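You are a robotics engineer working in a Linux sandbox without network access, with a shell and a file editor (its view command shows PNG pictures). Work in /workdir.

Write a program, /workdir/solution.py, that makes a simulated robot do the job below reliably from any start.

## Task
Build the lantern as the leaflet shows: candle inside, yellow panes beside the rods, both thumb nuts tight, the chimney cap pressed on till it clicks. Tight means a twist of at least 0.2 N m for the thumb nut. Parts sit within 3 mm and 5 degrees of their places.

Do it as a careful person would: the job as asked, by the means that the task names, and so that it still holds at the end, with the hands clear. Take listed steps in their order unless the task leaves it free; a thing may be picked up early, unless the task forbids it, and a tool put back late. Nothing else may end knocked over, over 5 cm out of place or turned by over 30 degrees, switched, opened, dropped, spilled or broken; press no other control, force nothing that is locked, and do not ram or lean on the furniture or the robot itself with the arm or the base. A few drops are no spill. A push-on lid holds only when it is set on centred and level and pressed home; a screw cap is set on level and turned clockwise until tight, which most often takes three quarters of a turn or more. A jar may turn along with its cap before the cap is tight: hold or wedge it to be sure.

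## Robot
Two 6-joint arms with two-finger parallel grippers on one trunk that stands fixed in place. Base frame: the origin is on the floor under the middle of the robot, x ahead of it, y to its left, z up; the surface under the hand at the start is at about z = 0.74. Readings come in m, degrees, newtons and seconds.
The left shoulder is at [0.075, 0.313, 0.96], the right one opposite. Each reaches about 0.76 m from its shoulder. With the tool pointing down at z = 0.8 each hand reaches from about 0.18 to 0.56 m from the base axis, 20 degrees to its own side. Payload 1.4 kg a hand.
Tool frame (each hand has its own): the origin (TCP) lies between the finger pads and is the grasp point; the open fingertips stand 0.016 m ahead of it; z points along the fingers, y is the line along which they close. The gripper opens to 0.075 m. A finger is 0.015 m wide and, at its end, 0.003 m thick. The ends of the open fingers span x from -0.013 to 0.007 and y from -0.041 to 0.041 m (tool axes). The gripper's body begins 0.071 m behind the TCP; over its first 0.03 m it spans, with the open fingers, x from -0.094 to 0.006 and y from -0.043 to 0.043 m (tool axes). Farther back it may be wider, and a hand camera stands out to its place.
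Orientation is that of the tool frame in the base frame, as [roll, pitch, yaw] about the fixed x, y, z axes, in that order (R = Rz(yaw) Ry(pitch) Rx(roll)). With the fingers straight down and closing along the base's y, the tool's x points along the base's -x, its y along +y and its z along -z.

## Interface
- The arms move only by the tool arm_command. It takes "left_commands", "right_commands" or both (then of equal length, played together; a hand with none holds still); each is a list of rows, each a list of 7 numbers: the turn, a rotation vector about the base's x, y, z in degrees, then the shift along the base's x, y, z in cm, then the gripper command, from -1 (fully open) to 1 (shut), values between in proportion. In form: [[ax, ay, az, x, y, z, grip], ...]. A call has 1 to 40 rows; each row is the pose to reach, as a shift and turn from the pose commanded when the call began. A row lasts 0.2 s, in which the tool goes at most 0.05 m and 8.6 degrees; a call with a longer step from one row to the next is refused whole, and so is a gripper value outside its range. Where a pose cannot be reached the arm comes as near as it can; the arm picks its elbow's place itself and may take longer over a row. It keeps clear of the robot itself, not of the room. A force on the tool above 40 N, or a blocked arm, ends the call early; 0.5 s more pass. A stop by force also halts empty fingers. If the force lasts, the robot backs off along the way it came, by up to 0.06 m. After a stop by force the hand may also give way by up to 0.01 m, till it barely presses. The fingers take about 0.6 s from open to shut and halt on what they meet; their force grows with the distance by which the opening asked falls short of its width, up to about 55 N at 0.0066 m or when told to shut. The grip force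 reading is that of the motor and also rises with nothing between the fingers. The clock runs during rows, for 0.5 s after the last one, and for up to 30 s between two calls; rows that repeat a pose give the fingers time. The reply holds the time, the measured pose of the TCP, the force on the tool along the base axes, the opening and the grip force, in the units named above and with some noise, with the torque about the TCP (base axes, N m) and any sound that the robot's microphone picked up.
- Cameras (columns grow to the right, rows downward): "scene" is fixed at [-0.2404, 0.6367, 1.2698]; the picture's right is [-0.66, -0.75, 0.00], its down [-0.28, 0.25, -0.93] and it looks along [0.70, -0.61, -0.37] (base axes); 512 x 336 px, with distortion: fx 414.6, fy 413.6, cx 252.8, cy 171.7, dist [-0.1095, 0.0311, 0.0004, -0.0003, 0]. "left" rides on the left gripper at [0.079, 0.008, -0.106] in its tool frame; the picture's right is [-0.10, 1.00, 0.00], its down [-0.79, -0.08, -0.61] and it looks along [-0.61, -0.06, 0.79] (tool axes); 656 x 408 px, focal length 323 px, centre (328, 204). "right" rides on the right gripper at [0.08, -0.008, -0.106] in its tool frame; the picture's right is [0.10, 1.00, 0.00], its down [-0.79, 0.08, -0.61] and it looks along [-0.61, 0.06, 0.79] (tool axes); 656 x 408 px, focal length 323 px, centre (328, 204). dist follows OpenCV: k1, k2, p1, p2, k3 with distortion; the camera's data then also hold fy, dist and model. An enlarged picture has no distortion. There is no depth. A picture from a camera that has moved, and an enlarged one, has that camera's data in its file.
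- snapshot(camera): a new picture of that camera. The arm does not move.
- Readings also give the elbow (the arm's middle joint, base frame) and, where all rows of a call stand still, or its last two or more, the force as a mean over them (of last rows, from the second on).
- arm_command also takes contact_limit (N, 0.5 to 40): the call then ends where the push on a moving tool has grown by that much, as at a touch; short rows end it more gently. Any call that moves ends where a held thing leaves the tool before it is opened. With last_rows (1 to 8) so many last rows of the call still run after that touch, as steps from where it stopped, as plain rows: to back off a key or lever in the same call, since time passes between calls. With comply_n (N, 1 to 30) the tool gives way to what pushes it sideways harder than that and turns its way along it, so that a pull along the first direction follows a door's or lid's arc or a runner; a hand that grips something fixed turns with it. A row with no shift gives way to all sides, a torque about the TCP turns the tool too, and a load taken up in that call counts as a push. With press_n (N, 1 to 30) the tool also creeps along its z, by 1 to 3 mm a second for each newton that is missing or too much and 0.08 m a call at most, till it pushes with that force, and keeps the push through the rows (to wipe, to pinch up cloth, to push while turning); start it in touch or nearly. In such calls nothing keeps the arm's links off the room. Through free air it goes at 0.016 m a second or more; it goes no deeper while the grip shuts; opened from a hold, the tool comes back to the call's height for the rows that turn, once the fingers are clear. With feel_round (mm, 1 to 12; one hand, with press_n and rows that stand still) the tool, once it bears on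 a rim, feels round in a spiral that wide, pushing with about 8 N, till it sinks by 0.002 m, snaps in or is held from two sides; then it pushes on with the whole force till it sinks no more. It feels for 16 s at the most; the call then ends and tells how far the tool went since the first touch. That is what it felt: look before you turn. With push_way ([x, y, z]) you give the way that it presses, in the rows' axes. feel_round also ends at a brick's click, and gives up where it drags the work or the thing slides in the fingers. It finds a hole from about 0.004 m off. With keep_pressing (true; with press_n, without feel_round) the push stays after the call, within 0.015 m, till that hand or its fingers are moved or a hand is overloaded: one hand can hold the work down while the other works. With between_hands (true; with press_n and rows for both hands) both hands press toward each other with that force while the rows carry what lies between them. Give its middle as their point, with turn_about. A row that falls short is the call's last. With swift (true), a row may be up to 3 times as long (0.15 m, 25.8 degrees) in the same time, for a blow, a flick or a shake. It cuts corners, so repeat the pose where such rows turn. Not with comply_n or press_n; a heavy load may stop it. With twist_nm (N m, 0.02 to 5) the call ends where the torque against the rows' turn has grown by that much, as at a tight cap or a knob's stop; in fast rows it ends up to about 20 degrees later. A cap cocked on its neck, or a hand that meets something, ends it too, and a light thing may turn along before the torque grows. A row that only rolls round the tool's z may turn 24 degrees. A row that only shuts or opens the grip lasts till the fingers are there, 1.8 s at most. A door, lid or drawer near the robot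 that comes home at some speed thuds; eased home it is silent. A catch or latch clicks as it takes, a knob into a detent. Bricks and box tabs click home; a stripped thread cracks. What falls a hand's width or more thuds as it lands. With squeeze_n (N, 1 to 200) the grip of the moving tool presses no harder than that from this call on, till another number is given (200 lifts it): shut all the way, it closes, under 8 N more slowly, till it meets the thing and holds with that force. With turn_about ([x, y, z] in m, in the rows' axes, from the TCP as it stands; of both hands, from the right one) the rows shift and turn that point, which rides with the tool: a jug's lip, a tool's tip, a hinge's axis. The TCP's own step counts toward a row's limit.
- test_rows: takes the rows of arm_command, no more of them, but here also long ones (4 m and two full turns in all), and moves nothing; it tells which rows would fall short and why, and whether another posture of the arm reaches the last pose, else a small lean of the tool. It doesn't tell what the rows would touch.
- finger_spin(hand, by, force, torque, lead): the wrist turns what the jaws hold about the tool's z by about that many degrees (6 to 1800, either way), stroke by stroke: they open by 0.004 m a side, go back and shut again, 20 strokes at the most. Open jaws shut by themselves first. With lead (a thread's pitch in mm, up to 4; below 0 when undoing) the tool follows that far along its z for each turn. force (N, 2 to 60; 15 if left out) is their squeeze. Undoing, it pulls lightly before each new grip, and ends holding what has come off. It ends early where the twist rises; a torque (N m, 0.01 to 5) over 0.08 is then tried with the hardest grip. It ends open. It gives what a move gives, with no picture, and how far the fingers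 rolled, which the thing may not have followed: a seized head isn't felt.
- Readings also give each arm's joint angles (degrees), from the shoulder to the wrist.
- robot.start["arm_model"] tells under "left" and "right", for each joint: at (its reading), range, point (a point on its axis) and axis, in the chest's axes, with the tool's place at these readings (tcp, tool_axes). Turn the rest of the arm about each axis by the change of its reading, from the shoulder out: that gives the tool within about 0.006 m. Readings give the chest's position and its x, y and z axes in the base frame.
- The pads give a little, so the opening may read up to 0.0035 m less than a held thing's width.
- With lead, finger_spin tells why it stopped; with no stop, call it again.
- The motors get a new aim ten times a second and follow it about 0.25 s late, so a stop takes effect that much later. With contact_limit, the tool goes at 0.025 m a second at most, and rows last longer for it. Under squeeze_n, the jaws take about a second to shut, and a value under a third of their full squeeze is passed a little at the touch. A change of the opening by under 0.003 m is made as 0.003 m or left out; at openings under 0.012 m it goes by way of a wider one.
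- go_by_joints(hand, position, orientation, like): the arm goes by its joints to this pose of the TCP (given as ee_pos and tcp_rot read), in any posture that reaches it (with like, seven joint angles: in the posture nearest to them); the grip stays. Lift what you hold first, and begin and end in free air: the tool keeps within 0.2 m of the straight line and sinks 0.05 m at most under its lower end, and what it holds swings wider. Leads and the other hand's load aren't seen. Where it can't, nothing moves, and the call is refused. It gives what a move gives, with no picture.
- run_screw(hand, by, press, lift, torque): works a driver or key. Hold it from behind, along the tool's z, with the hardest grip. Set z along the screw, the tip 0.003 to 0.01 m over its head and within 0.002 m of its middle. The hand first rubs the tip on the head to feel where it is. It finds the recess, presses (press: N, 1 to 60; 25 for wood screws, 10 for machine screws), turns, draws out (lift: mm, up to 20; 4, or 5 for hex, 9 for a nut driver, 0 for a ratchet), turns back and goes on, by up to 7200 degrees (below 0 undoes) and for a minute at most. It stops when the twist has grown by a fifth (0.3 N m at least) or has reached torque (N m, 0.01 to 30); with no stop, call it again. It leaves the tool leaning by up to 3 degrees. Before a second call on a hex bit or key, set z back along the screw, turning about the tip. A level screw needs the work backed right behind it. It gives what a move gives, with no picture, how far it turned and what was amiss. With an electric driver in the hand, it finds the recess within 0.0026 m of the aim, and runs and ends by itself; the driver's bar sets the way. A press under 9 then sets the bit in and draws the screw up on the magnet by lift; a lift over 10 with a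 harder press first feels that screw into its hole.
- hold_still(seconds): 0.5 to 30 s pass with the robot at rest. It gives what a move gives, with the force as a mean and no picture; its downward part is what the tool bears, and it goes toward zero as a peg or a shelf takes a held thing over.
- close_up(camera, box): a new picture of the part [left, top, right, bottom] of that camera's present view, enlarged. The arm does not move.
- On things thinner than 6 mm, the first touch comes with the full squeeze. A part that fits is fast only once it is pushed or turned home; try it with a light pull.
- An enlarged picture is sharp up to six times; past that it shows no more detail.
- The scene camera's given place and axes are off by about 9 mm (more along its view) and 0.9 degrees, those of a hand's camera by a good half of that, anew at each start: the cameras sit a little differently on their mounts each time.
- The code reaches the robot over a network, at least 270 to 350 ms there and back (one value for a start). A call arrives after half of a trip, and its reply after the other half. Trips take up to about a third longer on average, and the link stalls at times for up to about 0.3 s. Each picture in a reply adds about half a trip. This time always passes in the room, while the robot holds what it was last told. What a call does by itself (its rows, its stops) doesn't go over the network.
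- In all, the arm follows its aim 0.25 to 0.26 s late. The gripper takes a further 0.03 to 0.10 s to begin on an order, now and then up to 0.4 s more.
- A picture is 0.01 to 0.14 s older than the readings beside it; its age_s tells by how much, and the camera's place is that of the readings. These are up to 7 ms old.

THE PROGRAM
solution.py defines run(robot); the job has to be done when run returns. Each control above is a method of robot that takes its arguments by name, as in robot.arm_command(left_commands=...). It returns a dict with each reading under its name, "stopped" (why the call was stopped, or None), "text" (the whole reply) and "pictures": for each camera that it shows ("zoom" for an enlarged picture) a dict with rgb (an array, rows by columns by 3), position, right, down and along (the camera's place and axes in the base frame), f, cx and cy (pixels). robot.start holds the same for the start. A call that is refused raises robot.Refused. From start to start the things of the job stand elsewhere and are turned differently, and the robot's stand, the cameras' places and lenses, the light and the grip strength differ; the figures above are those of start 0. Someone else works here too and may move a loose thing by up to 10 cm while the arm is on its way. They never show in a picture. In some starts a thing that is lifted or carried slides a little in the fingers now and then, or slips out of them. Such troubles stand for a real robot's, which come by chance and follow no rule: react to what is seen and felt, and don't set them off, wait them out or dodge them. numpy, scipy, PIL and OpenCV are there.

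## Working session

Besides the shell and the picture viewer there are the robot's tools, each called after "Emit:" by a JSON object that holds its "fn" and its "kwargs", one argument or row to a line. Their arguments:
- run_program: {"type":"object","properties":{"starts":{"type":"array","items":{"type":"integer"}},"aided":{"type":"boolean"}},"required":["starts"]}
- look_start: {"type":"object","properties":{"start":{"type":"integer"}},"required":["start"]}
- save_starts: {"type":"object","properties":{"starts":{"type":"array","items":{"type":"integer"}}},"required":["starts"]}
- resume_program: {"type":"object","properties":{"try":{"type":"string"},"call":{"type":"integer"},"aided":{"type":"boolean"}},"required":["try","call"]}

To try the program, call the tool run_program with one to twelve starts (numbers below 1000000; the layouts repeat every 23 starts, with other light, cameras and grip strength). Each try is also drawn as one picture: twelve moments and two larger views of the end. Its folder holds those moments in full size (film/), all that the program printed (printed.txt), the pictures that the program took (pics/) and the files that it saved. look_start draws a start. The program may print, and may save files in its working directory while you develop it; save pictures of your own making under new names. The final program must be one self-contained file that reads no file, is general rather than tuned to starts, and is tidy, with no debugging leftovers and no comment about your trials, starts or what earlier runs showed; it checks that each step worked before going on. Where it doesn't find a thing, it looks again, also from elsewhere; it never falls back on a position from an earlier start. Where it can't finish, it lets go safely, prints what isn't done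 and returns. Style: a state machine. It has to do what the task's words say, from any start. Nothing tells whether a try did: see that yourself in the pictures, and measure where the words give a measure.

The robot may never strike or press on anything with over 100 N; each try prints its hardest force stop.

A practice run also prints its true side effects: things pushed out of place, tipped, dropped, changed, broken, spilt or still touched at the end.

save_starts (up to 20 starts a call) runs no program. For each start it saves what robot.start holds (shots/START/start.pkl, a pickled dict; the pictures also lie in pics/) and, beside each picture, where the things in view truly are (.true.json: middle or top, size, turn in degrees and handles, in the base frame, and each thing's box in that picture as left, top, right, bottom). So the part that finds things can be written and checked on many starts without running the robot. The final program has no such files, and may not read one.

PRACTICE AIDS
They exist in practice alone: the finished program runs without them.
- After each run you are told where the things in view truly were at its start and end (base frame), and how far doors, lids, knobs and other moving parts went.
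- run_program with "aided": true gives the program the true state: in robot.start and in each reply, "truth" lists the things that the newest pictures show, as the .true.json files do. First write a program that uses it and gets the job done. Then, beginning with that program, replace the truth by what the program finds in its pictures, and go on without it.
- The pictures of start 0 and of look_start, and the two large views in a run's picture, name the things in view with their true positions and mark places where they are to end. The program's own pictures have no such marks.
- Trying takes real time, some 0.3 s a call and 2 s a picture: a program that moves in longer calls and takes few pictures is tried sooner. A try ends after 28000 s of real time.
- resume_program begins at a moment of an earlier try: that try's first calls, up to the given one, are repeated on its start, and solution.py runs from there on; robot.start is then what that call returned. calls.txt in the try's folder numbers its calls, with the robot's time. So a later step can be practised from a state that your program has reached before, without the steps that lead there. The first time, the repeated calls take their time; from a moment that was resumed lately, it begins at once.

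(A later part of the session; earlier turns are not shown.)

```bash
cd /workdir; cat src/40_vision.py src/50_calibration.py
```

```text
# ---------------------------------------------------------------- pictures

LINEAR = ((np.arange(256) / 255) ** 2.2).astype(np.float32)
EDGE_FLOOR = 0.025
DIRECTIONS = 8
PAD = 64

Blocker = namedtuple("Blocker", "shape pose margin")
Fit = namedtuple("Fit", "pose info share count")


class Picture:
    """A picture of a hand camera; place is the camera's pose and slack how far that may be off."""

    def __init__(self, data, place, slack=1.5 * MM):
        self.rgb = np.ascontiguousarray(np.asarray(data["rgb"])[:, :, :3])
        self.f = float(data["f"])
        self.centre = vec(data["cx"] - 0.5, data["cy"] - 0.5)
        self.size = vec(*self.rgb.shape[1::-1])
        self.place, self.slack, self.blockers = place, slack, []
        self.clear = np.ones(self.rgb.shape[:2], np.uint8)
        self.fields = {}
        r, g, b = cv2.split(cv2.GaussianBlur(cv2.LUT(self.rgb, LINEAR), (0, 0), 0.8))
        self.tones = cv2.merge([(r + g + b) / 3, 1.2 * (r - g), 0.7 * ((r + g) / 2 - b)])
        self.brightness = cv2.GaussianBlur(self.tones[:, :, 0], (0, 0), 1.0) + 0.02

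    @property
    def eye(self):
        return self.place[:3, 3]

    def local(self, points):
        return (np.asarray(points, float) - self.eye) @ self.place[:3, :3]

    def pixels(self, points):
        seen = self.local(points)
        return seen[..., :2] / np.maximum(seen[..., 2:], 1e-3) * self.f + self.centre

    def rays(self, pixels):
        flat = (np.asarray(pixels, float) - self.centre) / self.f
        return np.concatenate([flat, np.ones_like(flat[..., :1])], axis=-1) @ self.place[:3, :3].T

    def at_height(self, pixels, z):
        rays = self.rays(pixels)
        return self.eye + rays * (z - self.eye[2]) / np.minimum(rays[..., 2:], -1e-3)

    def outline(self, shape, T):
        """The pixels that a shape covers."""
        mask = np.zeros_like(self.clear)
        for corners, _ in shape.solids:
            pixels = self.pixels(apply(T, corners)).clip(-2e4, 2e4)
            cv2.fillConvexPoly(mask, cv2.convexHull(pixels.round().astype(np.int32)), 1)
        return mask

    def mask_out(self, shape, T, margin):
        gap = cv2.distanceTransform(1 - self.outline(shape, T), cv2.DIST_L2, 3)
        self.clear[gap < margin] = 0

    def shows(self, pixels):
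        inside = ((pixels > 3) & (pixels < self.size - 4)).all(-1)
        u, v = np.where(inside[:, None], pixels, 0).round().astype(int).T
        return inside & (self.clear[v, u] > 0)

    def edges_near(self, pixels, normals, reach, keep=3):
        """Offsets and strengths of the strongest edges along each normal."""
        pitch = max(0.5, reach / 24)
        offsets = np.arange(-reach - pitch, reach + 1.5 * pitch, pitch)
        along = normals[:, None, ::-1] * (1, -1)
        line = pixels[:, None] + normals[:, None] * offsets[:, None]
        profile = sum(sample(self.tones, line + k * along) for k in (-1.5, 0, 1.5)) / 3
        change = np.linalg.norm(np.gradient(profile, pitch, axis=1), axis=2)
        before, here, after = change[:, :-2], change[:, 1:-1], change[:, 2:]
        strength = here / sample(self.brightness, line[:, 1:-1])
        peak = (here > before) & (here >= after) & (strength > EDGE_FLOOR)
        peak &= strength > 0.2 * strength.max(1, keepdims=True)
        bend = np.minimum(before - 2 * here + after, -1e-9)
        place = offsets[1:-1] + 0.5 * pitch * (before - after) / bend
        best = np.argsort(-strength * peak, axis=1)[:, :keep]
        return (np.take_along_axis(np.where(peak, place, 1e6), best, 1),
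                np.take_along_axis(strength, best, 1))

    @cached_property
    def colours(self):
        """A mask for each material's colour."""
        r, g, b = cv2.split(np.log(cv2.GaussianBlur(self.rgb, (0, 0), 0.8).astype(np.float32) + 6))
        red, yellow = r - g + 0.03, g - b - 0.02
        brass = (yellow - np.maximum(red, 0) > 0.25) & (red > -0.2)
        grey = (np.abs(red - 0.02) < 0.17) & (np.abs(yellow - 0.05) < 0.17)
        weight = (grey & (self.clear > 0)).astype(np.float32)
        window = (int(self.f / 4),) * 2
        table = cv2.blur(g * weight, window) / (cv2.blur(weight, window) + 1e-6)
        return {"green": (red < -0.17) & (yellow > 0.03),
                "brass": brass,
                "wood": (red > 0.14) & (yellow > 0.12) & ~brass & (red - yellow < 0.2),
                "red": (red > 0.4) & (red - yellow > 0.3),
                "grey": grey,
                "white": grey & (g > table + 0.14)}

    def redness(self, points):
        colours = sample(self.rgb, self.pixels(points)[None])[0] + 6.0
        return float(np.median(np.log(colours[:, 0] / colours[:, 1])))

    def unclaimed(self, but=None):
        """The pixels that neither the fingers nor any known thing, but for one shape, may cover."""
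        outlines = (self.outline(other.shape, other.pose) for other in self.blockers if other.shape is not but)
        return cv2.dilate(sum(outlines, 1 - self.clear), np.ones((9, 9), np.uint8)) == 0

    def coloured(self, shape, T, colours, within):
        """The share of a shape's pixels within a mask that have one of the colours."""
        inside = (self.outline(shape, T) > 0) & within
        fitting = np.any([self.colours[colour][inside] for colour in colours], axis=0)
        return fitting.sum() / (inside.sum() + 10)

    @cached_property
    def edges(self):
        """Strength (0 to 1) and direction of the edge at each pixel."""
        gx = cv2.Sobel(self.tones, cv2.CV_32F, 1, 0, scale=1 / 8)
        gy = cv2.Sobel(self.tones, cv2.CV_32F, 0, 1, scale=1 / 8)
        xx, yy, xy = (np.einsum("ijk,ijk->ij", a, b) for a, b in ((gx, gx), (gy, gy), (gx, gy)))
        strength = np.sqrt(xx + yy) / self.brightness
        strength = np.clip((strength - EDGE_FLOOR) / (3 * EDGE_FLOOR), 0, 1) * self.clear
        return strength, np.arctan2(2 * xy, xx - yy)

    def field(self, scale):
        """For each direction a shrunken map that is high on its edges and zero on average."""
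        if scale not in self.fields:
            strength, doubled = self.edges
            maps = []
            for k in range(DIRECTIONS):
                m = strength * np.clip(3 * np.cos(doubled - 2 * np.pi * k / DIRECTIONS) - 1.6, 0, 1)
                if scale > 1:
                    m = cv2.dilate(m, np.ones((scale, scale), np.uint8))
                    m = cv2.resize(m, None, fx=1 / scale, fy=1 / scale, interpolation=cv2.INTER_AREA)
                m = cv2.GaussianBlur(m, (0, 0), 0.7) - 0.7 * cv2.blur(m, (11, 11))
                maps.append(np.pad(m, 2 * PAD))
            self.fields[scale] = np.array(maps, np.float32)
        return self.fields[scale]


def sample(image, pixels):
    return cv2.remap(image, pixels.astype(np.float32), None, cv2.INTER_LINEAR,
                     borderMode=cv2.BORDER_REPLICATE)


def hidden(eye, points, blockers):
    """Which of the points something hides."""
    covered = np.zeros(len(points), bool)
    for other in blockers:
        back = inverse(other.pose)
        covered |= other.shape.hides(apply(back, eye), apply(back, points), other.margin)
    return covered


def facing_edges(picture, shape, T, spacing=6.0):
    """Points and directions (in the shape's frame) of the edges that nothing hides."""
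    eye = apply(inverse(T), picture.eye)
    points, ways = shape.samples(eye, spacing * length(shape.middle - eye) / picture.f)
    beyond = points + (points - eye) * (shape.smooth & (points[:, 2:] > 0))
    keep = ~shape.hides(eye, beyond, -0.12 * MM) & (picture.local(apply(T, points))[:, 2] > 0.02)
    keep &= np.abs((ways * unit(points - eye)).sum(1)) < 0.985
    points, ways = points[keep], ways[keep]
    keep = ~hidden(picture.eye, apply(T, points), picture.blockers)
    return points[keep], ways[keep]


def edge_pixels(picture, T, points, ways):
    pixels = picture.pixels(apply(T, points))
    along = unit(picture.pixels(apply(T, points + 1e-4 * ways)) - pixels + 1e-12)
    return pixels, along[:, ::-1] * (1, -1)


def search(picture, shape, guesses, reach, scale=2, keep_height=True):
    """Slide each guessed pose over the picture by up to reach pixels; gives (score, pose) each."""
    span = int(np.clip(reach / scale, 1, PAD))
    windows = sliding_window_view(picture.field(scale), (2 * span + 1,) * 2, axis=(1, 2))
    found = []
    for T in guesses:
        points, ways = facing_edges(picture, shape, T, spacing=3.0 * scale)
        pixels, normals = edge_pixels(picture, T, points, ways)
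        near = ((pixels > -span * scale) & (pixels < picture.size + (span - 2) * scale)).all(1)
        if near.sum() < 8:
            found.append((0.0, T))
            continue
        u, v = ((pixels[near] + 0.5) / scale + 2 * PAD - span).astype(int).T
        k = np.round(np.arctan2(*normals[near].T[::-1]) / np.pi * DIRECTIONS).astype(int)
        scores = windows[k % DIRECTIONS, v, u].sum(0) / len(points)
        row, column = np.unravel_index(scores.argmax(), scores.shape)
        middle = apply(T, shape.middle)
        pixel = picture.pixels(middle) + (vec(column, row) - span) * scale
        if keep_height:
            moved = shifted(T, picture.at_height(pixel, middle[2]) - middle)
        else:
            moved = turned(T, swing(middle - picture.eye, picture.rays(pixel)), picture.eye)
        found.append((float(scores.max()), moved))
    return found


def best_first(found):
    return sorted(found, key=lambda entry: -entry[0])


class EdgeMatch:
    """A shape's edge points paired with the edges that one picture shows near them."""

    def __init__(self, picture, shape, T, reach):
        points, ways = facing_edges(picture, shape, T)
        pixels, normals = edge_pixels(picture, T, points, ways)
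        shown = picture.shows(pixels)
        self.picture, self.points, self.normals = picture, points[shown], normals[shown]
        self.targets = self.strengths = np.zeros((0, 1))
        if shown.any():
            offsets, self.strengths = picture.edges_near(pixels[shown], self.normals, reach)
            self.targets = (pixels * normals).sum(1)[shown, None] + offsets

    def misses(self, T):
        """For each point the distance to the nearest edge, and how clear that edge is."""
        here = (self.picture.pixels(apply(T, self.points)) * self.normals).sum(1)
        gaps = self.targets - here[:, None]
        nearest = np.arange(len(gaps)), np.abs(gaps).argmin(1)
        return gaps[nearest], np.minimum(self.strengths[nearest] / (3 * EDGE_FLOOR), 1)

    def hits(self, T):
        misses, clarity = self.misses(T)
        return clarity * np.clip(2 - np.abs(misses), 0, 1)

    def rates(self, T):
        """Pixels that each point moves along its normal for a unit step of the pose."""
        seen = self.picture.local(apply(T, self.points))
        inward = -(self.normals * seen[:, :2]).sum(1) / seen[:, 2]
        push = np.column_stack([self.normals, inward]) * self.picture.f / seen[:, 2:]
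        push = push @ self.picture.place[:3, :3].T @ T[:3, :3]
        return np.hstack([push, np.radians(np.cross(self.points, push))])

    def equations(self, T, width):
        rates, (misses, clarity) = self.rates(T), self.misses(T)
        weights = clarity / (1 + (misses / width) ** 2) ** 2 / max(width, 1.5) ** 2
        return rates.T @ (rates * weights[:, None]), rates.T @ (weights * misses)


def firmness(picture, shape, T):
    """How firmly a picture binds a pose, given its camera's slack and the doubt in its depth."""
    sight = apply(inverse(T), picture.eye) - shape.middle
    doubt = spread(picture.slack, 0.1 + 100 * picture.slack)
    doubt[:3, :3] += np.outer(sight, sight) * (0.12 * MM / shape.radius) ** 2
    return np.linalg.inv(doubt)


def fit_edges(pictures, shape, T, doubt, starts=None, reaches=(10, 5, 3)):
    """Refine the pose T, whose covariance is doubt, so that the shape's edges meet those in the
    pictures; starts may tell for each picture about where it shows the shape."""
    prior, stiffness = T, np.linalg.inv(doubt)
    firm = [firmness(picture, shape, T) for picture in pictures]
    slips = [step_between(T, start) for start in starts or [T] * len(pictures)]
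    for reach in reaches:
        matches = [EdgeMatch(picture, shape, nudged(T, slip), reach)
                   for picture, slip in zip(pictures, slips)]
        for width in np.geomspace(reach * 0.7, max(0.7, reach * 0.2), 5):
            info, pull, parts = np.zeros((6, 6)), stiffness @ step_between(T, prior), []
            for match, slip, C in zip(matches, slips, firm):
                H, b = match.equations(nudged(T, slip), width)
                give, b = np.linalg.inv(H + C), b + H @ slip
                info, pull = info + C @ give @ H, pull + C @ give @ b
                parts.append((give @ b, give @ H))
            step = np.linalg.solve(info + stiffness, pull)
            T, slips = nudged(T, step), [a - B @ step for a, B in parts]
    hits = np.concatenate([m.hits(nudged(T, slip)) for m, slip in zip(matches, slips)])
    return Fit(T, info, float(hits.sum() / max(len(hits), 1)), len(hits))


def locate(picture, shape, T, doubt, enough=0.88, rounds=3):
    """The best fit of a shape near the pose T, starting from many poses within the doubt."""
    best = fit_edges([picture], shape, T, doubt, reaches=(10, 6, 4, 3))
    steps = np.random.default_rng(0).standard_normal((rounds, 24, 6)) @ np.linalg.cholesky(doubt).T
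    middle = apply(T, shape.middle)
    scatter = picture.pixels([apply(nudged(T, step), shape.middle) for step in steps[0]])
    reach = np.clip(3.2 * (scatter - picture.pixels(middle)).std(0).max(), 8, 150)
    scale = int(np.clip(shape.radius * picture.f / length(middle - picture.eye) / 40, 1, 4))
    for number, batch in enumerate(steps):
        if best.share > enough:
            break
        centre = best.pose if number % 2 else T
        guesses = [nudged(centre, step * (0.5 if number % 2 else 1.3)) for step in batch]
        aim = apply(centre, shape.middle) - picture.eye
        guesses = [turned(G, swing(apply(G, shape.middle) - picture.eye, aim), picture.eye)
                   for G in [centre, *guesses]]
        for _, start in best_first(search(picture, shape, guesses, reach, scale, False))[:3]:
            fit = fit_edges([picture], shape, T, doubt, [start], (3 * scale + 2, 2 * scale + 2, 4, 3))
            best = max(best, fit, key=lambda f: merit(f, T, doubt))
    return best


def lengthwise(pictures, shape, T):
    """The pose T of a long shape, slid along its z axis to where its ends fit best too."""
    def share(P):
        hits = np.concatenate([EdgeMatch(picture, shape, P, 3).hits(P) for picture in pictures])
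        return hits.sum() / (len(hits) + 1)
    return max((T @ pose(Z * z * MM) for z in np.arange(-24, 25, 1.5)), key=share)


def merit(fit, T, doubt):
    """A fit's share, less a little if it is far from what was expected or rests on few edges."""
    step = step_between(T, fit.pose)
    return fit.share - 0.002 * step @ np.linalg.solve(doubt, step) - 3 / (fit.count + 3)


def post_axis(pictures, spot):
    """The middle and direction with which a post near a spot covers the most unclaimed brass."""
    gains, chance, half = [], np.random.default_rng(0), POST.extent[2]
    for picture in pictures:
        gain = np.where(picture.colours["brass"], 1, -0.5) * picture.unclaimed(RACK)
        gain = cv2.GaussianBlur(gain.astype(np.float32), (0, 0), 4 * MM * picture.f / length(spot - picture.eye))
        gains.append(np.pad(gain[1:-1, 1:-1], 1))
    axes = np.tile([spot, 0 * Z], (20000, 1, 1))
    for size in np.geomspace(1, 0.01, 12):
        axes += chance.normal(size=axes.shape) * size * [[0.8 * half], [1]]
        axes[:, 1] = unit(axes[:, 1])
        axes[:, 0, 2] = np.maximum(axes[:, 0, 2], TABLE + half * np.abs(axes[:, 1, 2]))
        points, covered = axes[:, :1] + axes[:, 1:] * np.linspace(-half, half, 21)[:, None], 1
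        for picture, gain in zip(pictures, gains):
            across = np.linalg.norm(np.cross(axes[:, 1], unit(spot - picture.eye)), axis=1)
            covered *= 1 + across * sample(gain, picture.pixels(points)).mean(1)
        axes = axes[np.argsort(-covered)[:len(axes) // 20]].repeat(20, axis=0)
    return axes[0]


def post_fits(pictures, spot):
    """Fits of a post that has fallen anyhow near a spot, rolled one way after the other."""
    middle, way = post_axis(pictures, spot)
    doubt = spread(4 * MM, vec(1.5, 1.5, 5))
    for roll in range(0, 90, 15):
        R = swing(Z, way * np.sign(way[2])) @ turn(Z * (heading(way) + roll))
        T = pose(middle - R @ POST.middle, R)
        starts = [lengthwise([picture], POST, locate(picture, POST, T, doubt, 0.8).pose) for picture in pictures]
        fit = fit_edges(pictures, POST, T, doubt, starts, (4, 3, 3))
        yield fit
        if fit.share > 0.9 and fit.count > 250:
            break
# ---------------------------------------------------------------- self-calibration


class Calibration:
    """A Kalman filter that learns from pictures of the fingers and of the lantern's base
    where each tool and camera truly is for given readings, and where the base stands."""

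    OFFSET, FLEX, LOCAL, ROOT, MOUNT = (np.arange(6) + 6 * k for k in range(5))
    FIRST, PLACE = {"left": 0, "right": 30}, np.arange(60, 63)
    MEAN = np.r_[np.zeros(6), 0, 1.2, -1, 8, 13, 3, np.zeros(10), -1.1, np.zeros(7)]
    LOCAL_DOUBT = vec(0.06, 0.1, 0.1, 0.15, 0.15, 0.15)
    DOUBT = np.r_[0.15, 0.8, 0.8, 2.5, 2, 2, 0.1, 1, 2, 4, 3, 6, LOCAL_DOUBT,
                  12 * MM, 2 * MM, 3 * MM, 0.1, 0.4, 0.3, 4 * MM, 3 * MM, 5 * MM, 0.35, 0.35, 0.35]
    BACKLASH = vec(0.12, 0.04, 0.04, 0.05, 0.05, 0.05)
    HAND_CENTRE = vec(-0.04, 0, -0.12)

    def __init__(self, given_mounts):
        self.given_mounts = given_mounts
        self.x = np.r_[self.MEAN, self.MEAN, 0, 0, 0]
        self.cov = np.diag(np.r_[self.DOUBT, self.DOUBT, 0, 0, 0] ** 2)
        self.last_seen = {hand: np.zeros(6) for hand in ROOTS}

    def part(self, hand, which):
        return self.x[self.FIRST[hand] + which]

    def nearness(self, hand, q):
        """How much of the error seen in the last picture is still there in this posture."""
        return math.exp(-np.abs(q - self.last_seen[hand]).max() / 40)

    def levers(self, hand, q):
        return joint_torques(hand, q, -Z, self.HAND_CENTRE)

    def true_joints(self, hand, q):
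        return (q + self.part(hand, self.OFFSET) + self.part(hand, self.FLEX) * self.levers(hand, q)
                + self.part(hand, self.LOCAL) * self.nearness(hand, q))

    def root_error(self, hand):
        return nudged(pose(ROOTS[hand]), self.part(hand, self.ROOT)) @ pose(-ROOTS[hand])

    def tool(self, hand, q):
        return self.root_error(hand) @ forward(hand, self.true_joints(hand, q))

    def joints(self, hand, T):
        """The readings at which the tool truly has the pose T."""
        wanted = q = backward(hand, inverse(self.root_error(hand)) @ T)
        for _ in range(2):
            q = wanted - (self.true_joints(hand, q) - q)
        return q

    def mount(self, hand):
        return nudged(self.given_mounts[hand], self.part(hand, self.MOUNT))

    def camera(self, hand, q):
        return self.tool(hand, q) @ self.mount(hand)

    @property
    def pose(self):
        """Where the base stands."""
        x, y, yaw = self.x[self.PLACE]
        return flat_pose(x, y, TABLE, yaw)

    def place_base(self, T, shift=0.03, angle=10.0):
        """Start afresh with the base somewhere near T."""
        self.x[self.PLACE] = T[0, 3], T[1, 3], yaw_of(T)
        self.cov[self.PLACE], self.cov[:, self.PLACE] = 0, 0
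        self.cov[self.PLACE, self.PLACE] = np.square([shift, shift, angle])

    def learn(self, model, noise):
        """An iterated update; model gives the residual and its rates for the present state."""
        start = self.x.copy()
        for _ in range(3):
            residual, H = model()
            gain = self.cov @ H.T @ np.linalg.inv(H @ self.cov @ H.T + noise)
            self.x = start + gain @ (residual + H @ (self.x - start))
        rest = np.eye(len(start)) - gain @ H
        self.cov = rest @ self.cov @ rest.T + gain @ noise @ gain.T

    def see_fingers(self, hand, seen, info):
        """seen is the tool's pose in its camera's frame."""
        def model():
            mount, H = self.mount(hand), np.zeros((6, len(self.x)))
            H[:, self.FIRST[hand] + self.MOUNT] = -frame_rates(mount, np.eye(4))
            return step_between(inverse(mount), seen), H
        self.learn(model, covariance(info) + spread(0.2 * MM, 0.2))

    def rates(self, hand, q, T):
        """How the pose at which a camera sees T, taken to ride on the base, changes with the
        state; and the covariance that backlash adds."""
        first, H = self.FIRST[hand], np.zeros((6, len(self.x)))
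        _, points, axes = chain(hand, self.true_joints(hand, q))
        joints = -turn_rates(points, axes, T)
        H[:, first + self.OFFSET] = joints
        H[:, first + self.FLEX] = joints * self.levers(hand, q)
        H[:, first + self.LOCAL] = joints * self.nearness(hand, q)
        H[:, first + self.ROOT] = -frame_rates(pose(ROOTS[hand]), T)
        H[:, first + self.MOUNT] = -frame_rates(self.camera(hand, q), T)
        H[:, self.PLACE] = frame_rates(pose(origin(self.pose)), T)[:, [0, 1, 5]]
        return H, joints * self.BACKLASH ** 2 @ joints.T

    def doubt(self, hand, q, T):
        """The covariance of the pose at which a camera will see T."""
        H, backlash = self.rates(hand, q, T)
        return 2 * (H @ self.cov @ H.T + backlash) + spread(1 * MM, 0.25)

    def see_base(self, hand, q, seen, info):
        """seen is the base's pose in the camera's frame."""
        def model():
            residual = step_between(self.pose, self.camera(hand, q) @ seen)
            return residual, self.rates(hand, q, self.pose)[0]
        local, kept = self.FIRST[hand] + self.LOCAL, self.nearness(hand, q)
        self.x[local] *= kept
        self.cov[local] *= kept
        self.cov[:, local] *= kept
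        self.cov[local, local] += (1 - kept ** 2) * self.LOCAL_DOUBT ** 2
        self.cov[self.PLACE, self.PLACE] += np.square([0.1 * MM, 0.1 * MM, 0.05])
        self.last_seen[hand] = q
        H, backlash = self.rates(hand, q, self.pose)
        noise = covariance(info) + backlash + spread(0.25 * MM, 0.06)
        residual = model()[0]
        surprise = residual @ np.linalg.solve(H @ self.cov @ H.T + noise, residual)
        self.learn(model, noise * max(1, surprise / 12) ** 2)
        return surprise  #DBG


def covariance(info):
    return np.linalg.inv(info + np.linalg.inv(spread(0.05, 20)))


def turn_rates(points, axes, T):
    """The step of T for one degree about each of the axes, which pass through the points."""
    shifts = np.radians(np.cross(axes, origin(T) - points))
    return np.hstack([shifts @ T[:3, :3], axes @ T[:3, :3]]).T


def frame_rates(frame, T):
    """The step of T when it rides on a frame that makes a unit step."""
    axes = frame[:3, :3].T
    shifts = np.vstack([(axes @ T[:3, :3]).T, np.zeros((3, 3))])
    return np.hstack([shifts, turn_rates(np.tile(origin(frame), (3, 1)), axes, T)])
```

```bash
cd /workdir; cat src/60_workplace.py; 
```

```text
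# ---------------------------------------------------------------- the workplace

# Ways to look at something: heading, steepness, distance, and the camera's roll and pan.
VIEWS = np.array(list(itertools.product(
    range(-120, 121, 15), range(22, 90, 8), (0.8, 1, 1.2, 1.45, 1.75), range(-70, 71, 35), (-22, 0, 22))))
PARKED = {hand: pose((0.29, root[1], 1.04), tool_axes(0, 20)) for hand, root in ROOTS.items()}


class Thing:
    """A part or a fixture; it rides on its parent, which may be another thing or an arm."""

    def __init__(self, kind, T, parent=None):
        self.kind, self.shape = kind, kind.shape
        self.parent, self.local, self.slot = parent, T, None
        self.fitted = self.lost = False
        self.fast = self.shape not in FASTENERS

    @property
    def pose(self):
        return self.local if self.parent is None else self.parent.pose @ self.local

    @property
    def centre(self):
        return apply(self.pose, self.shape.middle)

    def put(self, T, parent=None):
        self.local, self.parent = T if parent is None else inverse(parent.pose) @ T, parent


class Workplace:
    """The two arms and the things that are known to be around them; plans moves between them."""

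    MARGIN, LIMBS_APART = 22 * MM, 140 * MM
    CLEAR_SIGHT = 20.0

    def __init__(self, robot):
        self.robot = robot
        self.calibration = Calibration({
            hand: inverse(read_tool(robot.start, hand)) @ read_camera(robot.start["pictures"][hand])
            for hand in ROOTS})
        self.left, self.right = self.arms = [Arm(robot, hand, self.calibration) for hand in ROOTS]
        self.things, self.setbacks, self.chance = [], 0, np.random.default_rng(0)

    def other(self, arm):
        return self.right if arm is self.left else self.left

    def named(self, name):
        return [thing for thing in self.things if thing.kind.name == name]

    @property
    def base(self):
        return self.named("base")[0]

    @property
    def rack(self):
        return self.named("rack")[0]

    def group(self, thing):
        """A thing with all that rides on it."""
        return [other for other in self.things if thing in (other, other.parent)]

    def whole(self, thing):
        """What a thing stands in, or else the thing itself."""
        return thing.parent if thing.parent in self.things else thing

    def obstacles(self, *ignored):
        return [Blocker(PLATFORM, np.eye(4), 10 * MM), Blocker(TRUNK, np.eye(4), 0),
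                *(Blocker(thing.shape, thing.pose, 0) for thing in self.things if thing not in ignored)]

    def other_hand(self, arm):
        other = self.other(arm)
        return Blocker(other.shape, other.pose, 30 * MM)

    def gap(self, bodies, T, obstacles, limit=MARGIN):
        """How far bodies (shape and pose on the tool) stay from everything, the tool being at T."""
        gap = limit
        for shape, local in bodies:
            place = T @ local
            gap = min(gap, apply(place, shape.corners)[:, 2].min() - TABLE)
            for other in obstacles:
                reach = max(gap, 1 * MM) + other.margin
                gap = min(gap, gap_between(shape, place, other.shape, other.pose, reach) - other.margin)
        return gap

    def elbow_room(self, arm, q, beside):
        """How far an arm at the angles q stays from itself, and from the other arm at the angles beside."""
        apart = cdist(limbs(arm.hand, q), limbs(self.other(arm).hand, beside)).min() - self.LIMBS_APART
        return min(apart, fold_room(arm.hand, q))

    @staticmethod
    def bodies(arm):
        return [(arm.shape, np.eye(4))] + ([(arm.held.shape, arm.held.local)] if arm.held else [])

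    def route(self, arm, goal):
        """Joint angles that take the tool to the goal, clear of everything; None if no way is found."""
        bodies, obstacles = self.bodies(arm), [*self.obstacles(arm.held), self.other_hand(arm)]
        first, last, ends = arm.goal, arm.joints(goal), [arm.aimed, goal]

        def clearance(q, T):
            return min(self.gap(bodies, T, obstacles), self.elbow_room(arm, q, self.other(arm).q))

        end_gaps = [clearance(q, T) - 3 * MM for q, T in zip((first, last), ends)]
        if end_gaps[1] < -3 * MM:
            return None
        lowest = min(T[2, 3] for T in ends) - 5 * MM

        def free(q):
            T = self.calibration.tool(arm.hand, q)
            needed = min(self.MARGIN, *(gap + 0.15 * length(origin(T) - origin(end))
                                        for gap, end in zip(end_gaps, ends)))
            return T[2, 3] > lowest and T[0, 3] < 0.72 and clearance(q, T) > needed - 0.1 * MM

        stops = [arm.joints(rise(T, height)) for T in ends for height in (0.02, 0.04, 0.07, 0.1, 0.15)]
        stops += [first + share * (last - first) + self.chance.normal((0, -0.5, -0.3, 0, 0, 0)) * size
                  for share, size in itertools.product((0, 0.5, 1), np.geomspace(4, 30, 40))]
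        return shortest_way(np.vstack([first, last, np.clip(stops, JOINT_LOW + 2, JOINT_HIGH - 2)]), free)

    def travel(self, arm, T, exact=False, ask_way=True):
        if not exact and near(arm.aimed, T, 5 * MM, 2):
            return
        path = self.route(arm, T)
        if path is None and ask_way:
            self.park(self.other(arm))
            path = self.route(arm, T)
        if path is None:
            raise Trouble(f"no free way for the {arm.hand} arm")
        if exact:
            arm.settle(path)
        else:
            arm.play(path)

    def park(self, arm):
        self.travel(arm, PARKED[arm.hand], ask_way=False)

    def vantage(self, arm, subject, points, distance, elevation, azimuth=None, tried=(), beside=None):
        """A pose of the tool from which its camera shows the points, unlike the views tried and
        clear of the other hand, parked or at the poses beside. After setbacks the choice varies."""
        target, mount = points.mean(0), self.calibration.mount(arm.hand)
        if azimuth is None:
            azimuth = heading(target - ROOTS[arm.hand])
        turned_by, steep, stretch, roll, pan = VIEWS.T
        sights = np.array([toward(*angles) for angles in zip(azimuth + turned_by, -steep)])
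        costs = np.square([turned_by / 35, (steep - elevation) / 16, np.log(stretch) / 0.3, roll / 45, pan / 16]).sum(0)
        costs += sum(8 * np.exp((sights @ old - 1) / 0.06) for old in tried)
        costs += self.chance.random(len(VIEWS)) * min(2 * self.setbacks, 6)
        other = self.other(arm)
        beside = beside or [PARKED[other.hand]]
        bodies, postures = self.bodies(arm), [other.joints(T) for T in beside]
        obstacles = [*self.obstacles(arm.held), *(Blocker(other.shape, T, 15 * MM) for T in beside)]
        blockers = [*self.blockers(arm, subject)[1:], *(Blocker(other.shape, T, 0) for T in beside[:1])]
        foreground = np.array([(target[0] - 0.07, target[1], TABLE)])
        best, least = None, math.inf
        for k in np.argsort(costs):
            if costs[k] >= least:
                break
            sight, eye = sights[k], target - sights[k] * distance * stretch[k]
            R = turn(sight * roll[k]) @ tool_axes(heading(sight), 90 - steep[k] - self.CLEAR_SIGHT)
            R = R @ turn(mount[:3, 1] * pan[k])
            T = pose(eye - R @ origin(mount), R)
            q = arm.joints(T)
            room = min([0.03, *(self.elbow_room(arm, q, posture) for posture in postures)]) if joint_room(q) > 5 else 0
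            if room > 0.015:
                room = self.gap(bodies, T, obstacles, room)
            if room > 0.015:
                cost = (costs[k] + 300 * (0.03 - room) + 12 * hidden(eye, points, blockers).mean()
                        + 6 * PLATFORM.hides(eye, foreground, 0)[0])
                if cost < least:
                    best, least = T, cost
                    self.view_cost = cost, VIEWS[k]  #DBG
        if best is None:
            raise Trouble(f"no place for the {arm.hand} arm to look from")
        return best

    def blockers(self, arm, subject):
        """What may hide the subject's things from an arm's camera."""
        other = self.other(arm)
        return [Blocker(other.shape, other.pose, 6 * MM), Blocker(PLATFORM, np.eye(4), 8 * MM),
                *(Blocker(thing.shape, thing.pose, 1 * MM) for thing in self.things
                  if thing not in subject and thing.shape is not BOARD)]

    def look(self, arm, points=None, most=4.0):
        """A picture from the arm's camera, enlarged as far as the points stay in it."""
        if points is None:
            data = self.robot.snapshot(camera=arm.hand)["pictures"][arm.hand]
        else:
            box = zoom_box(arm.lens, arm.camera, points, most)
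            data = self.robot.close_up(camera=arm.hand, box=box)["pictures"]["zoom"]
        given = self.calibration.given_mounts[arm.hand]
        arm.q = backward(arm.hand, read_camera(data) @ inverse(given))
        picture = Picture(data, arm.camera)
        picture.mask_out(hand_shape(arm.opening), arm.pose, picture.f / 60)
        picture.tag = (arm.hand, self.robot.calls, arm.q)  #DBG
        return picture


def shortest_way(stops, free):
    """The shortest way from the first of these joint angles to the second, by way of any others."""
    strides = (stops[:, None] - stops) / JOINT_STRIDE
    costs, counts = np.linalg.norm(strides, axis=2) + 1, np.abs(strides).max(2).astype(int) + 1

    @lru_cache(maxsize=None)
    def passable(a, b):
        steps = np.linspace(stops[a], stops[b], 2 * counts[a, b] + 1)[1:-1]
        return all(free(steps[k]) for k in np.argsort((np.arange(len(steps)) * 0.618 + 0.5) % 1))

    for stop in range(2, len(stops)):
        if not passable(0, 1) and not free(stops[stop]):
            costs[stop] = costs[:, stop] = np.inf
    for _ in range(500):
        onward, legs = dijkstra(costs, indices=1, return_predecessors=True)[1], []
        if onward[0] < 0:
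            break
        while not legs or legs[-1][1] != 1:
            start = legs[-1][1] if legs else 0
            legs.append((start, onward[start]))
        blocked = next((leg for leg in legs if not passable(*leg)), None)
        if blocked is None:
            return [q for a, b in legs for q in np.linspace(stops[a], stops[b], counts[a, b] + 1)][1:]
        costs[blocked] = costs[blocked[::-1]] = np.inf
    return None


def zoom_box(lens, place, points, most):
    size, seen = lens.size, apply(inverse(place), points)
    pixels = seen[:, :2] / np.maximum(seen[:, 2:], 0.02) * lens.f + lens.centre
    low, high = np.clip(pixels.min(0) - 14, 0, size), np.clip(pixels.max(0) + 14, 0, size)
    half = size / 2 * np.clip(((high - low) / size).max(), 1 / most, 0.98)
    middle = np.clip((low + high) / 2, half, size - half)
    return [float(v) for v in (*(middle - half), *(middle + half))]
```

```bash
cd /workdir; cat src/65_finding.py
```

```text
# ---------------------------------------------------------------- finding things

REGION = vec(0.14, -0.62), vec(0.72, 0.6)
# Places from which a hand looks round: x, y, heading and tilt.
LOOKOUTS = {"left": [(0.28, 0.24, -8, 27), (0.29, 0.16, -20, 14), (0.29, 0.36, 5, 18), (0.24, 0.2, -30, 0)],
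            "right": [(0.28, -0.17, 5, 26), (0.3, -0.16, 5, 13), (0.3, -0.34, 0, 18), (0.24, -0.2, 30, 0)]}
# How a pane may stand where grooves hide and guide its sides: about home, or at any height.
IN_GROOVES = [spread(vec(0.7, 0.5, z) * MM, vec(0.2, 0.5, 0.2)) for z in (2, 8)]


def attitudes(kind, step):
    """The ways in which a part may lie."""
    spins = np.arange(0, kind.spin or 1, step)
    found = [turn(Z * spin) for spin in spins]
    for lean in kind.leans[1:]:
        headings = np.arange(0, 1 if lean == 180 else 360, step if lean > 45 else 2 * step)
        found += [turn(Z * way) @ turn(Y * lean) for way in headings]
    return found


def spots_of(kind, picture, within):
    """Spots in the patches of a part's colour that a picture shows within a mask."""
    height, least = TABLE + min(kind.shape.extent[2], 0.03), min(0.2 * kind.shape.radius ** 2, 3e-4)
    mask = (picture.colours[kind.colours[0]] & within).astype(np.uint8)
    mask = cv2.morphologyEx(mask, cv2.MORPH_OPEN, np.ones((3, 3), np.uint8))
    labels = cv2.connectedComponents(mask)[1]
    v, u = np.nonzero(labels)
    spots, labels = picture.at_height(np.column_stack([u, v]), height), labels[v, u]
    areas = picture.local(spots)[:, 2] ** 3 / (picture.eye[2] - height) / picture.f ** 2
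    inside = ((spots[:, :2] > REGION[0]) & (spots[:, :2] < REGION[1])).all(1)
    found = []
    for label in np.nonzero(np.bincount(labels, areas * inside) > least)[0]:
        patch, area = spots[inside & (labels == label)], areas[inside & (labels == label)]
        cells = ((patch - patch.min(0)) // 0.065).astype(int) @ (1, 100, 0)
        found += [patch[cells == cell].mean(0) for cell in np.unique(cells)
                  if area[cells == cell].sum() > least]
    return found


class Finder(Workplace):
    """Finds things in the pictures of the hand cameras and keeps the calibration up to date."""

    def see_fingers(self, arm):
        """Learn how the camera sits on the hand, against another background if need be."""
        given, shape = self.calibration.given_mounts[arm.hand], hand_shape(arm.opening)
        guesses = [pose(vec(x, 0, z) * MM) for x, z in itertools.product((-8, 0, 8), range(-14, 15, 7))]
        for number in range(len(LOOKOUTS[arm.hand])):
            picture = Picture(self.robot.snapshot(camera=arm.hand)["pictures"][arm.hand], given, 0.05 * MM)
            starts = best_first(search(picture, shape, guesses, 40, 4, keep_height=False))[:6]
            fit = max((fit_edges([picture], shape, np.eye(4), spread(5 * MM, 0.35), [start], (20, 12, 6, 3))
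                       for _, start in starts), key=lambda fit: fit.share)
            note("fingers", [picture], shape, fit)  #DBG
            if fit.share > 0.8:
                return self.calibration.see_fingers(arm.hand, inverse(given) @ fit.pose, fit.info)
            self.look_round(arm, number)
        raise Trouble(f"the {arm.hand} fingers are not seen well")

    def look_round(self, arm, number):
        """Go to a lookout and take a picture."""
        x, y, yaw, tilt = LOOKOUTS[arm.hand][number]
        self.travel(arm, pose((x, y, 1.0 + 0.002 * tilt), tool_axes(yaw, tilt)))
        picture = self.look(arm)
        picture.blockers = self.blockers(arm, ())
        return picture

    def floor(self, spot):
        """The height of what lies under a spot."""
        for name, top in (("base", 24), ("board", 10), ("rack", 10)):
            for thing in self.named(name):
                if not thing.lost and (np.abs(apply(inverse(thing.pose), spot)[:2]) < thing.shape.extent[:2]).all():
                    return TABLE + top * MM
        return TABLE

    @staticmethod
    def lies_on(fixture, thing):
        """Whether a thing is wholly off the table and over a fixture."""
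        over = np.abs(apply(inverse(fixture.pose), thing.centre)[:2]) < fixture.shape.extent[:2]
        return over.all() and apply(thing.pose, thing.shape.corners)[:, 2].min() > TABLE + 6 * MM

    def resting(self, picture, shape, R, spot):
        """The pose of a part that is turned by R, rests on what is under it and is seen at a spot."""
        corners = (shape.corners - shape.middle) @ R.T
        foot = corners[corners[:, 2] < corners[:, 2].min() + 0.3 * MM].mean(0)
        pixel = picture.pixels(spot)
        spot = picture.at_height(pixel, TABLE + 5 * MM - foot[2])
        spot = picture.at_height(pixel, self.floor(spot + foot) - foot[2])
        return pose(spot - R @ shape.middle, R)

    def doubt(self, arm, T, shift, angle):
        """The covariance of a thing's seen pose, with so much doubt of its own."""
        return self.calibration.doubt(arm.hand, arm.q, T) + spread(shift, angle)

    def find_large(self, arm, picture, kind, shape):
        """The best fit of one of the large, upright things in a picture."""
        guesses, within = [], picture.unclaimed()
        for spot in spots_of(kind, picture, within):
            place = vec(*spot[:2], self.floor(spot))
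            guesses += [pose(place, R) for R in attitudes(kind, 10)]
        found = best_first(search(picture, shape, guesses, 54, 3))[:30]
        found = best_first([(score * picture.coloured(shape, T, kind.colours, within), T)
                            for score, T in found])
        best = None
        for _, T in found[:4]:
            tilt = 4 if shape is ROOF else 1
            doubt = self.doubt(arm, T, vec(12, 12, 3 * tilt) * MM, vec(tilt, tilt, 5))
            fit = locate(picture, shape, T, doubt, rounds=2)
            if picture.coloured(shape, fit.pose, kind.colours, within) > 0.55 and fit.count > 40:
                best = max(best or fit, fit, key=lambda f: f.share)
                if best.share > 0.88:
                    break
        note(f"large {kind.name}", [picture], shape, best)  #DBG
        return best

    def frame(self, thing, without=None):
        """A thing with what stands firmly on it: the things, and their joint shape."""
        things = [thing, *(other for other in self.group(thing)
                           if other not in (thing, without) and other.shape in (POST, ROOF))]
        shape = Shape(thing.shape.smooth)
        for other in things:
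            shape.add(other.shape, np.eye(4) if other is thing else other.local)
        return things, shape

    def anchor(self, arm, picture, without=None):
        """Place a picture by the base that it shows, and learn from the difference."""
        things, shape = self.frame(self.base, without)
        picture.blockers, picture.slack = self.blockers(arm, things), 0.1 * MM
        doubt = self.doubt(arm, self.base.pose, 0, 0)
        fit = locate(picture, shape, self.base.pose, doubt, rounds=5)
        good = fit.share > 0.73 and fit.count > 60
        note("anchor", [picture], shape, fit, step_between(self.base.pose, fit.pose), Quiet((self.base.pose, doubt)))  #DBG
        if good:
            seen = inverse(picture.place) @ fit.pose
            self.calibration.see_base(arm.hand, arm.q, seen, fit.info)
            picture.place = self.base.pose @ inverse(seen)
        picture.slack = 0.25 * MM if good else 1.5 * MM
        return good

    def lookouts(self, first):
        """Pictures from one lookout after the other, by the given arm first, if its hand is empty."""
        for arm in (first, self.other(first)):
            for number in range(0 if arm.held else len(LOOKOUTS[arm.hand])):
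                yield arm, self.look_round(arm, number)

    def find_base(self):
        base, shape = self.base, self.frame(self.base)[1]
        seen = self.find_fixture(self.right, base.kind, shape, base)
        before = yaw_of(base.pose)
        self.calibration.place_base(flat_pose(*seen[:2, 3], TABLE, before + wrap(yaw_of(seen) - before, 180)), 15 * MM, 4)

    def view_base(self, arm, swing_by, elevation):
        things, shape = self.frame(self.base)
        points = apply(self.base.pose, shape.corners)
        azimuth = heading(self.base.centre - ROOTS[arm.hand]) + swing_by
        self.travel(arm, self.vantage(arm, things, points, 0.3, elevation, azimuth))
        return self.anchor(arm, self.look(arm, points, 2))

    def find_fixture(self, first, kind, shape, stale=None):
        """The pose of a large thing; stale is that thing, if it was known to be somewhere else."""
        best, share = None, 0.66
        for arm, picture in self.lookouts(first):
            picture.blockers = self.blockers(arm, self.group(stale) if stale else ())
            fit = self.find_large(arm, picture, kind, shape)
            if fit and fit.share > share:
                spot = picture.at_height(picture.pixels(origin(fit.pose)), TABLE)
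                best, share = fit.pose if shape is ROOF else flat_pose(*spot, yaw_of(fit.pose)), fit.share
            if share > 0.75:
                break
        if best is None:
            raise Trouble(f"the {kind.name} is nowhere to be seen")
        return best

    def seen_at(self, kind, T):
        """Where two views show a part that is thought to be near the pose T; None if they don't."""
        shape, spot = kind.shape, apply(T, kind.shape.middle)
        arm = self.nearest_arm(spot)
        pictures = self.two_views(arm, spot, shape.radius + 15 * MM, [])
        doubt = self.doubt(arm, T, 0, 0) + (IN_GROOVES[0] if shape is PANE else spread(4 * MM, 2))
        starts = [locate(picture, shape, T, doubt, 0.8).pose for picture in pictures]
        fit = fit_edges(pictures, shape, T, doubt, starts, (6, 4, 3))
        coloured = max(picture.coloured(shape, fit.pose, kind.colours, picture.clear > 0) for picture in pictures)
        note(f"seen_at {kind.name}", pictures, shape, fit, step_between(T, fit.pose), coloured)  #DBG
        there = length(level(origin(fit.pose) - origin(T))) < 12 * MM
        return fit.pose if there and fit.share > 0.72 and fit.count > 25 and coloured > 0.2 else None

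    def nearest_arm(self, spot):
        return min(self.arms, key=lambda arm: length(spot - ROOTS[arm.hand]) + bool(arm.held))

    def two_views(self, arm, spot, radius, tried):
        points = spot + radius * np.vstack([np.eye(3), -np.eye(3)]) * (0.4, 0.4, 0.1) + Z * 5 * MM
        pictures = []
        for elevation in (54, 36):
            self.travel(arm, self.vantage(arm, (), points, max(0.24, 3 * radius), elevation, tried=tried))
            picture = self.look(arm, spot + 2.5 * (points - spot), 3.5)
            picture.blockers = self.blockers(arm, ())
            pictures.append(picture)
            tried.append(unit(spot - picture.eye))
        return pictures

    def candidates(self, picture, kinds):
        """Where small parts of these kinds may be, likeliest first."""
        found = []
        for kind in kinds:
            within = picture.clear > 0 if kind.shape is CANDLE else picture.unclaimed(RACK)
            for spot in spots_of(kind, picture, within):
                guesses = [self.resting(picture, kind.shape, R, spot) for R in attitudes(kind, 30)]
                reach = 0.8 * kind.shape.radius * picture.f / length(spot - picture.eye)
                for score, T in best_first(search(picture, kind.shape, guesses, reach, 1))[:3]:
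                    score *= picture.coloured(kind.shape, T, kind.colours, within)
                    found.append((score, apply(T, kind.shape.middle)))
        spots = []
        for score, spot in best_first(found):
            if score > 0.03 and all(length(spot - other) > 25 * MM for _, other in spots):
                spots.append((score, spot))
        say("candidates", [kind.name for kind in kinds], [(round(float(s), 2), (p * 1e3).round().tolist()) for s, p in spots[:5]]) if kinds and "robot" in DEV else 0  #DBG
        return [spot for _, spot in spots]

    def resting_fits(self, pictures, kind, spot):
        """Fits of a part near a spot, two for each of the leans at which it may rest."""
        shape, turns, found = kind.shape, attitudes(kind, 15), []
        for picture in pictures:
            guesses = [self.resting(picture, shape, R, spot) for R in turns]
            pixels_per_metre = picture.f / length(spot - picture.eye)
            scale = int(np.clip(shape.radius * pixels_per_metre / 20, 2, 4))
            found.append(search(picture, shape, guesses, 0.025 * pixels_per_metre, scale))
        ranked = best_first([(sum(score for score, _ in views), [T for _, T in views]) for views in zip(*found)])
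        for lean in kind.leans:
            for _, starts in [entry for entry in ranked if abs(lean_of(entry[1][0]) - lean) < 1][:2]:
                doubt = spread(6 * MM, vec(1, 1, 8 if kind.spin else 0.1) * (10 if lean % 180 else 1))
                yield fit_edges(pictures, shape, between(*starts, 0.5), doubt, starts, (12, 8, 5, 3))

    def readings(self, pictures, kinds, spot):
        """What two views may show near a spot: a score, a kind and a fit each. A part that is
        upside down is favoured, for it shows the edges of an upright one and more."""
        for kind in kinds:
            fallen = post_fits(pictures, spot) if kind.shape is POST else ()
            for fit in (*self.resting_fits(pictures, kind, spot), *fallen):
                coloured = max(picture.coloured(kind.shape, fit.pose, kind.colours, picture.clear > 0)
                               for picture in pictures)
                shown = min(1, fit.count / 250) if kind.shape is POST else 1
                shown *= length(apply(fit.pose, kind.shape.middle) - spot) < 0.1
                favour = 0.08 if upside_down(fit.pose) and fit.share > 0.76 else 0.03 * (lean_of(fit.pose) < 5)
                yield fit.share * shown * min(1, 2 * coloured) + favour, kind, fit

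    def identify(self, pictures, kinds, spot):
        """The part that two views of a spot show: a score, its kind and its pose."""
        tried = best_first(self.readings(pictures, kinds, spot))
        score, kind, fit = tried[0]
        middle = apply(fit.pose, kind.shape.middle)
        if score > 0.4 and length(middle - spot) > max(10 * MM, kind.shape.radius / 2):
            tried = best_first([*tried, *self.readings(pictures, kinds, middle)])
        score, kind, fit = tried[0]
        note(f"identify {kind.name}", pictures, kind.shape, fit, Quiet((spot,)), [(round(s, 2), k.name, round(lean_of(f.pose))) for s, k, f in tried[:5]])  #DBG
        return score, kind, fit.pose

    def examine(self, spot, kinds):
        """Look closely at a spot; gives the part that lies there, or None."""
        arm, tried = self.nearest_arm(spot), []
        radius = max(kind.shape.radius + (50 if kind.shape is POST else 15) * MM for kind in kinds)
        for _ in range(2):
            pictures = self.two_views(arm, spot, radius, tried)
            score, kind, T = self.identify(pictures, kinds, spot)
            if score > 0.76:
                return Thing(kind, squared(kind, wick_up(pictures, T) if kind.shape is CANDLE else T))
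            if score < 0.6:
                break
            spot = apply(T, kind.shape.middle)
        return None

    def suspects(self, wanted, strays):
        """Spots where the wanted parts may lie, each with the kinds to expect there: first where
        lost parts were last, then what the lookouts show."""
        for thing in strays:
            if thing.shape in (CANDLE, *FASTENERS) and length(level(thing.centre - self.base.centre)) > BASE.radius:
                yield level(thing.centre) + Z * (self.floor(thing.centre) + thing.shape.extent[2]), [thing.kind]
        named = []
        for _, picture in self.lookouts(self.left if "post" in wanted else self.right):
            for colour in ("brass", "white", "red"):
                kinds = [KINDS[name] for name in sorted(set(wanted)) if KINDS[name].colours[0] == colour]
                spots = [spot for spot in self.candidates(picture, kinds)
                         if sum(length(spot - old) < 20 * MM for old in named) < 2]
                for spot in spots[:1 + sum(KINDS[name] in kinds for name in wanted)]:
                    named.append(spot)
                    yield spot, kinds

    def taken(self, spot, reach):
        """Whether a known thing has its middle within reach of a spot."""
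        return any(length(spot - thing.centre) < reach for thing in self.things)

    def find_small(self, wanted, strays):
        """Look for parts, given as a list of names with one entry for each, till all are found."""
        wanted = list(wanted)
        for spot, kinds in self.suspects(wanted, strays):
            if self.taken(spot, 20 * MM) or not any(kind.name in wanted for kind in kinds):
                continue
            thing = self.examine(spot, kinds)
            if thing and thing.kind.name in wanted and not self.taken(thing.centre, 12 * MM):
                wanted.remove(thing.kind.name)
                self.things.append(thing)
                if self.lies_on(self.rack, thing):
                    thing.put(thing.pose, self.rack)
                    thing.slot = thing.local
                say("found", thing.kind.name, thing.pose)  #DBG
            if not wanted:
                return
        raise Trouble(f"not to be seen: {', '.join(wanted)}")


def upside_down(T):
    return lean_of(T) > 120


def squared(kind, T):
    """The same pose of a round part, but with its y axis level."""
    axis = T[:3, 2]
    if kind.spin or abs(axis[2]) > 0.9999:
        return T
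    across = unit(np.cross(Z, axis))
    return pose(origin(T), np.column_stack([np.cross(across, axis), across, axis]))


def wick_up(pictures, T):
    """Of a candle's two poses, end for end, the one in which the pictures show its wick."""
    def evidence(P):
        wick = apply(P, [(0, 0, z * MM) for z in np.linspace(60.5, 65, 6)])
        seen = []
        for picture in pictures:
            pixels = picture.pixels(wick)
            shown = picture.shows(pixels) & ~hidden(picture.eye, wick, [*picture.blockers, Blocker(CANDLE, P, 0)])
            if shown.sum() > 3:
                size = int(3 * MM * picture.f / length(wick[0] - picture.eye)) | 1
                light = picture.tones[:, :, 0]
                around = cv2.morphologyEx(light, cv2.MORPH_CLOSE, np.ones((size, size)))
                thin = cv2.dilate(1 - (light + 0.01) / (around + 0.01), np.ones((size, size)))
                seen.append(np.median(sample(thin, pixels[shown][None])))
        return np.mean(seen) if seen else 0.46
    flipped = T @ pose(2 * CANDLE.middle, turn(Y * 180))
    say("wick", evidence(T), evidence(flipped), T)  #DBG
    return max(T, flipped, key=evidence)
```

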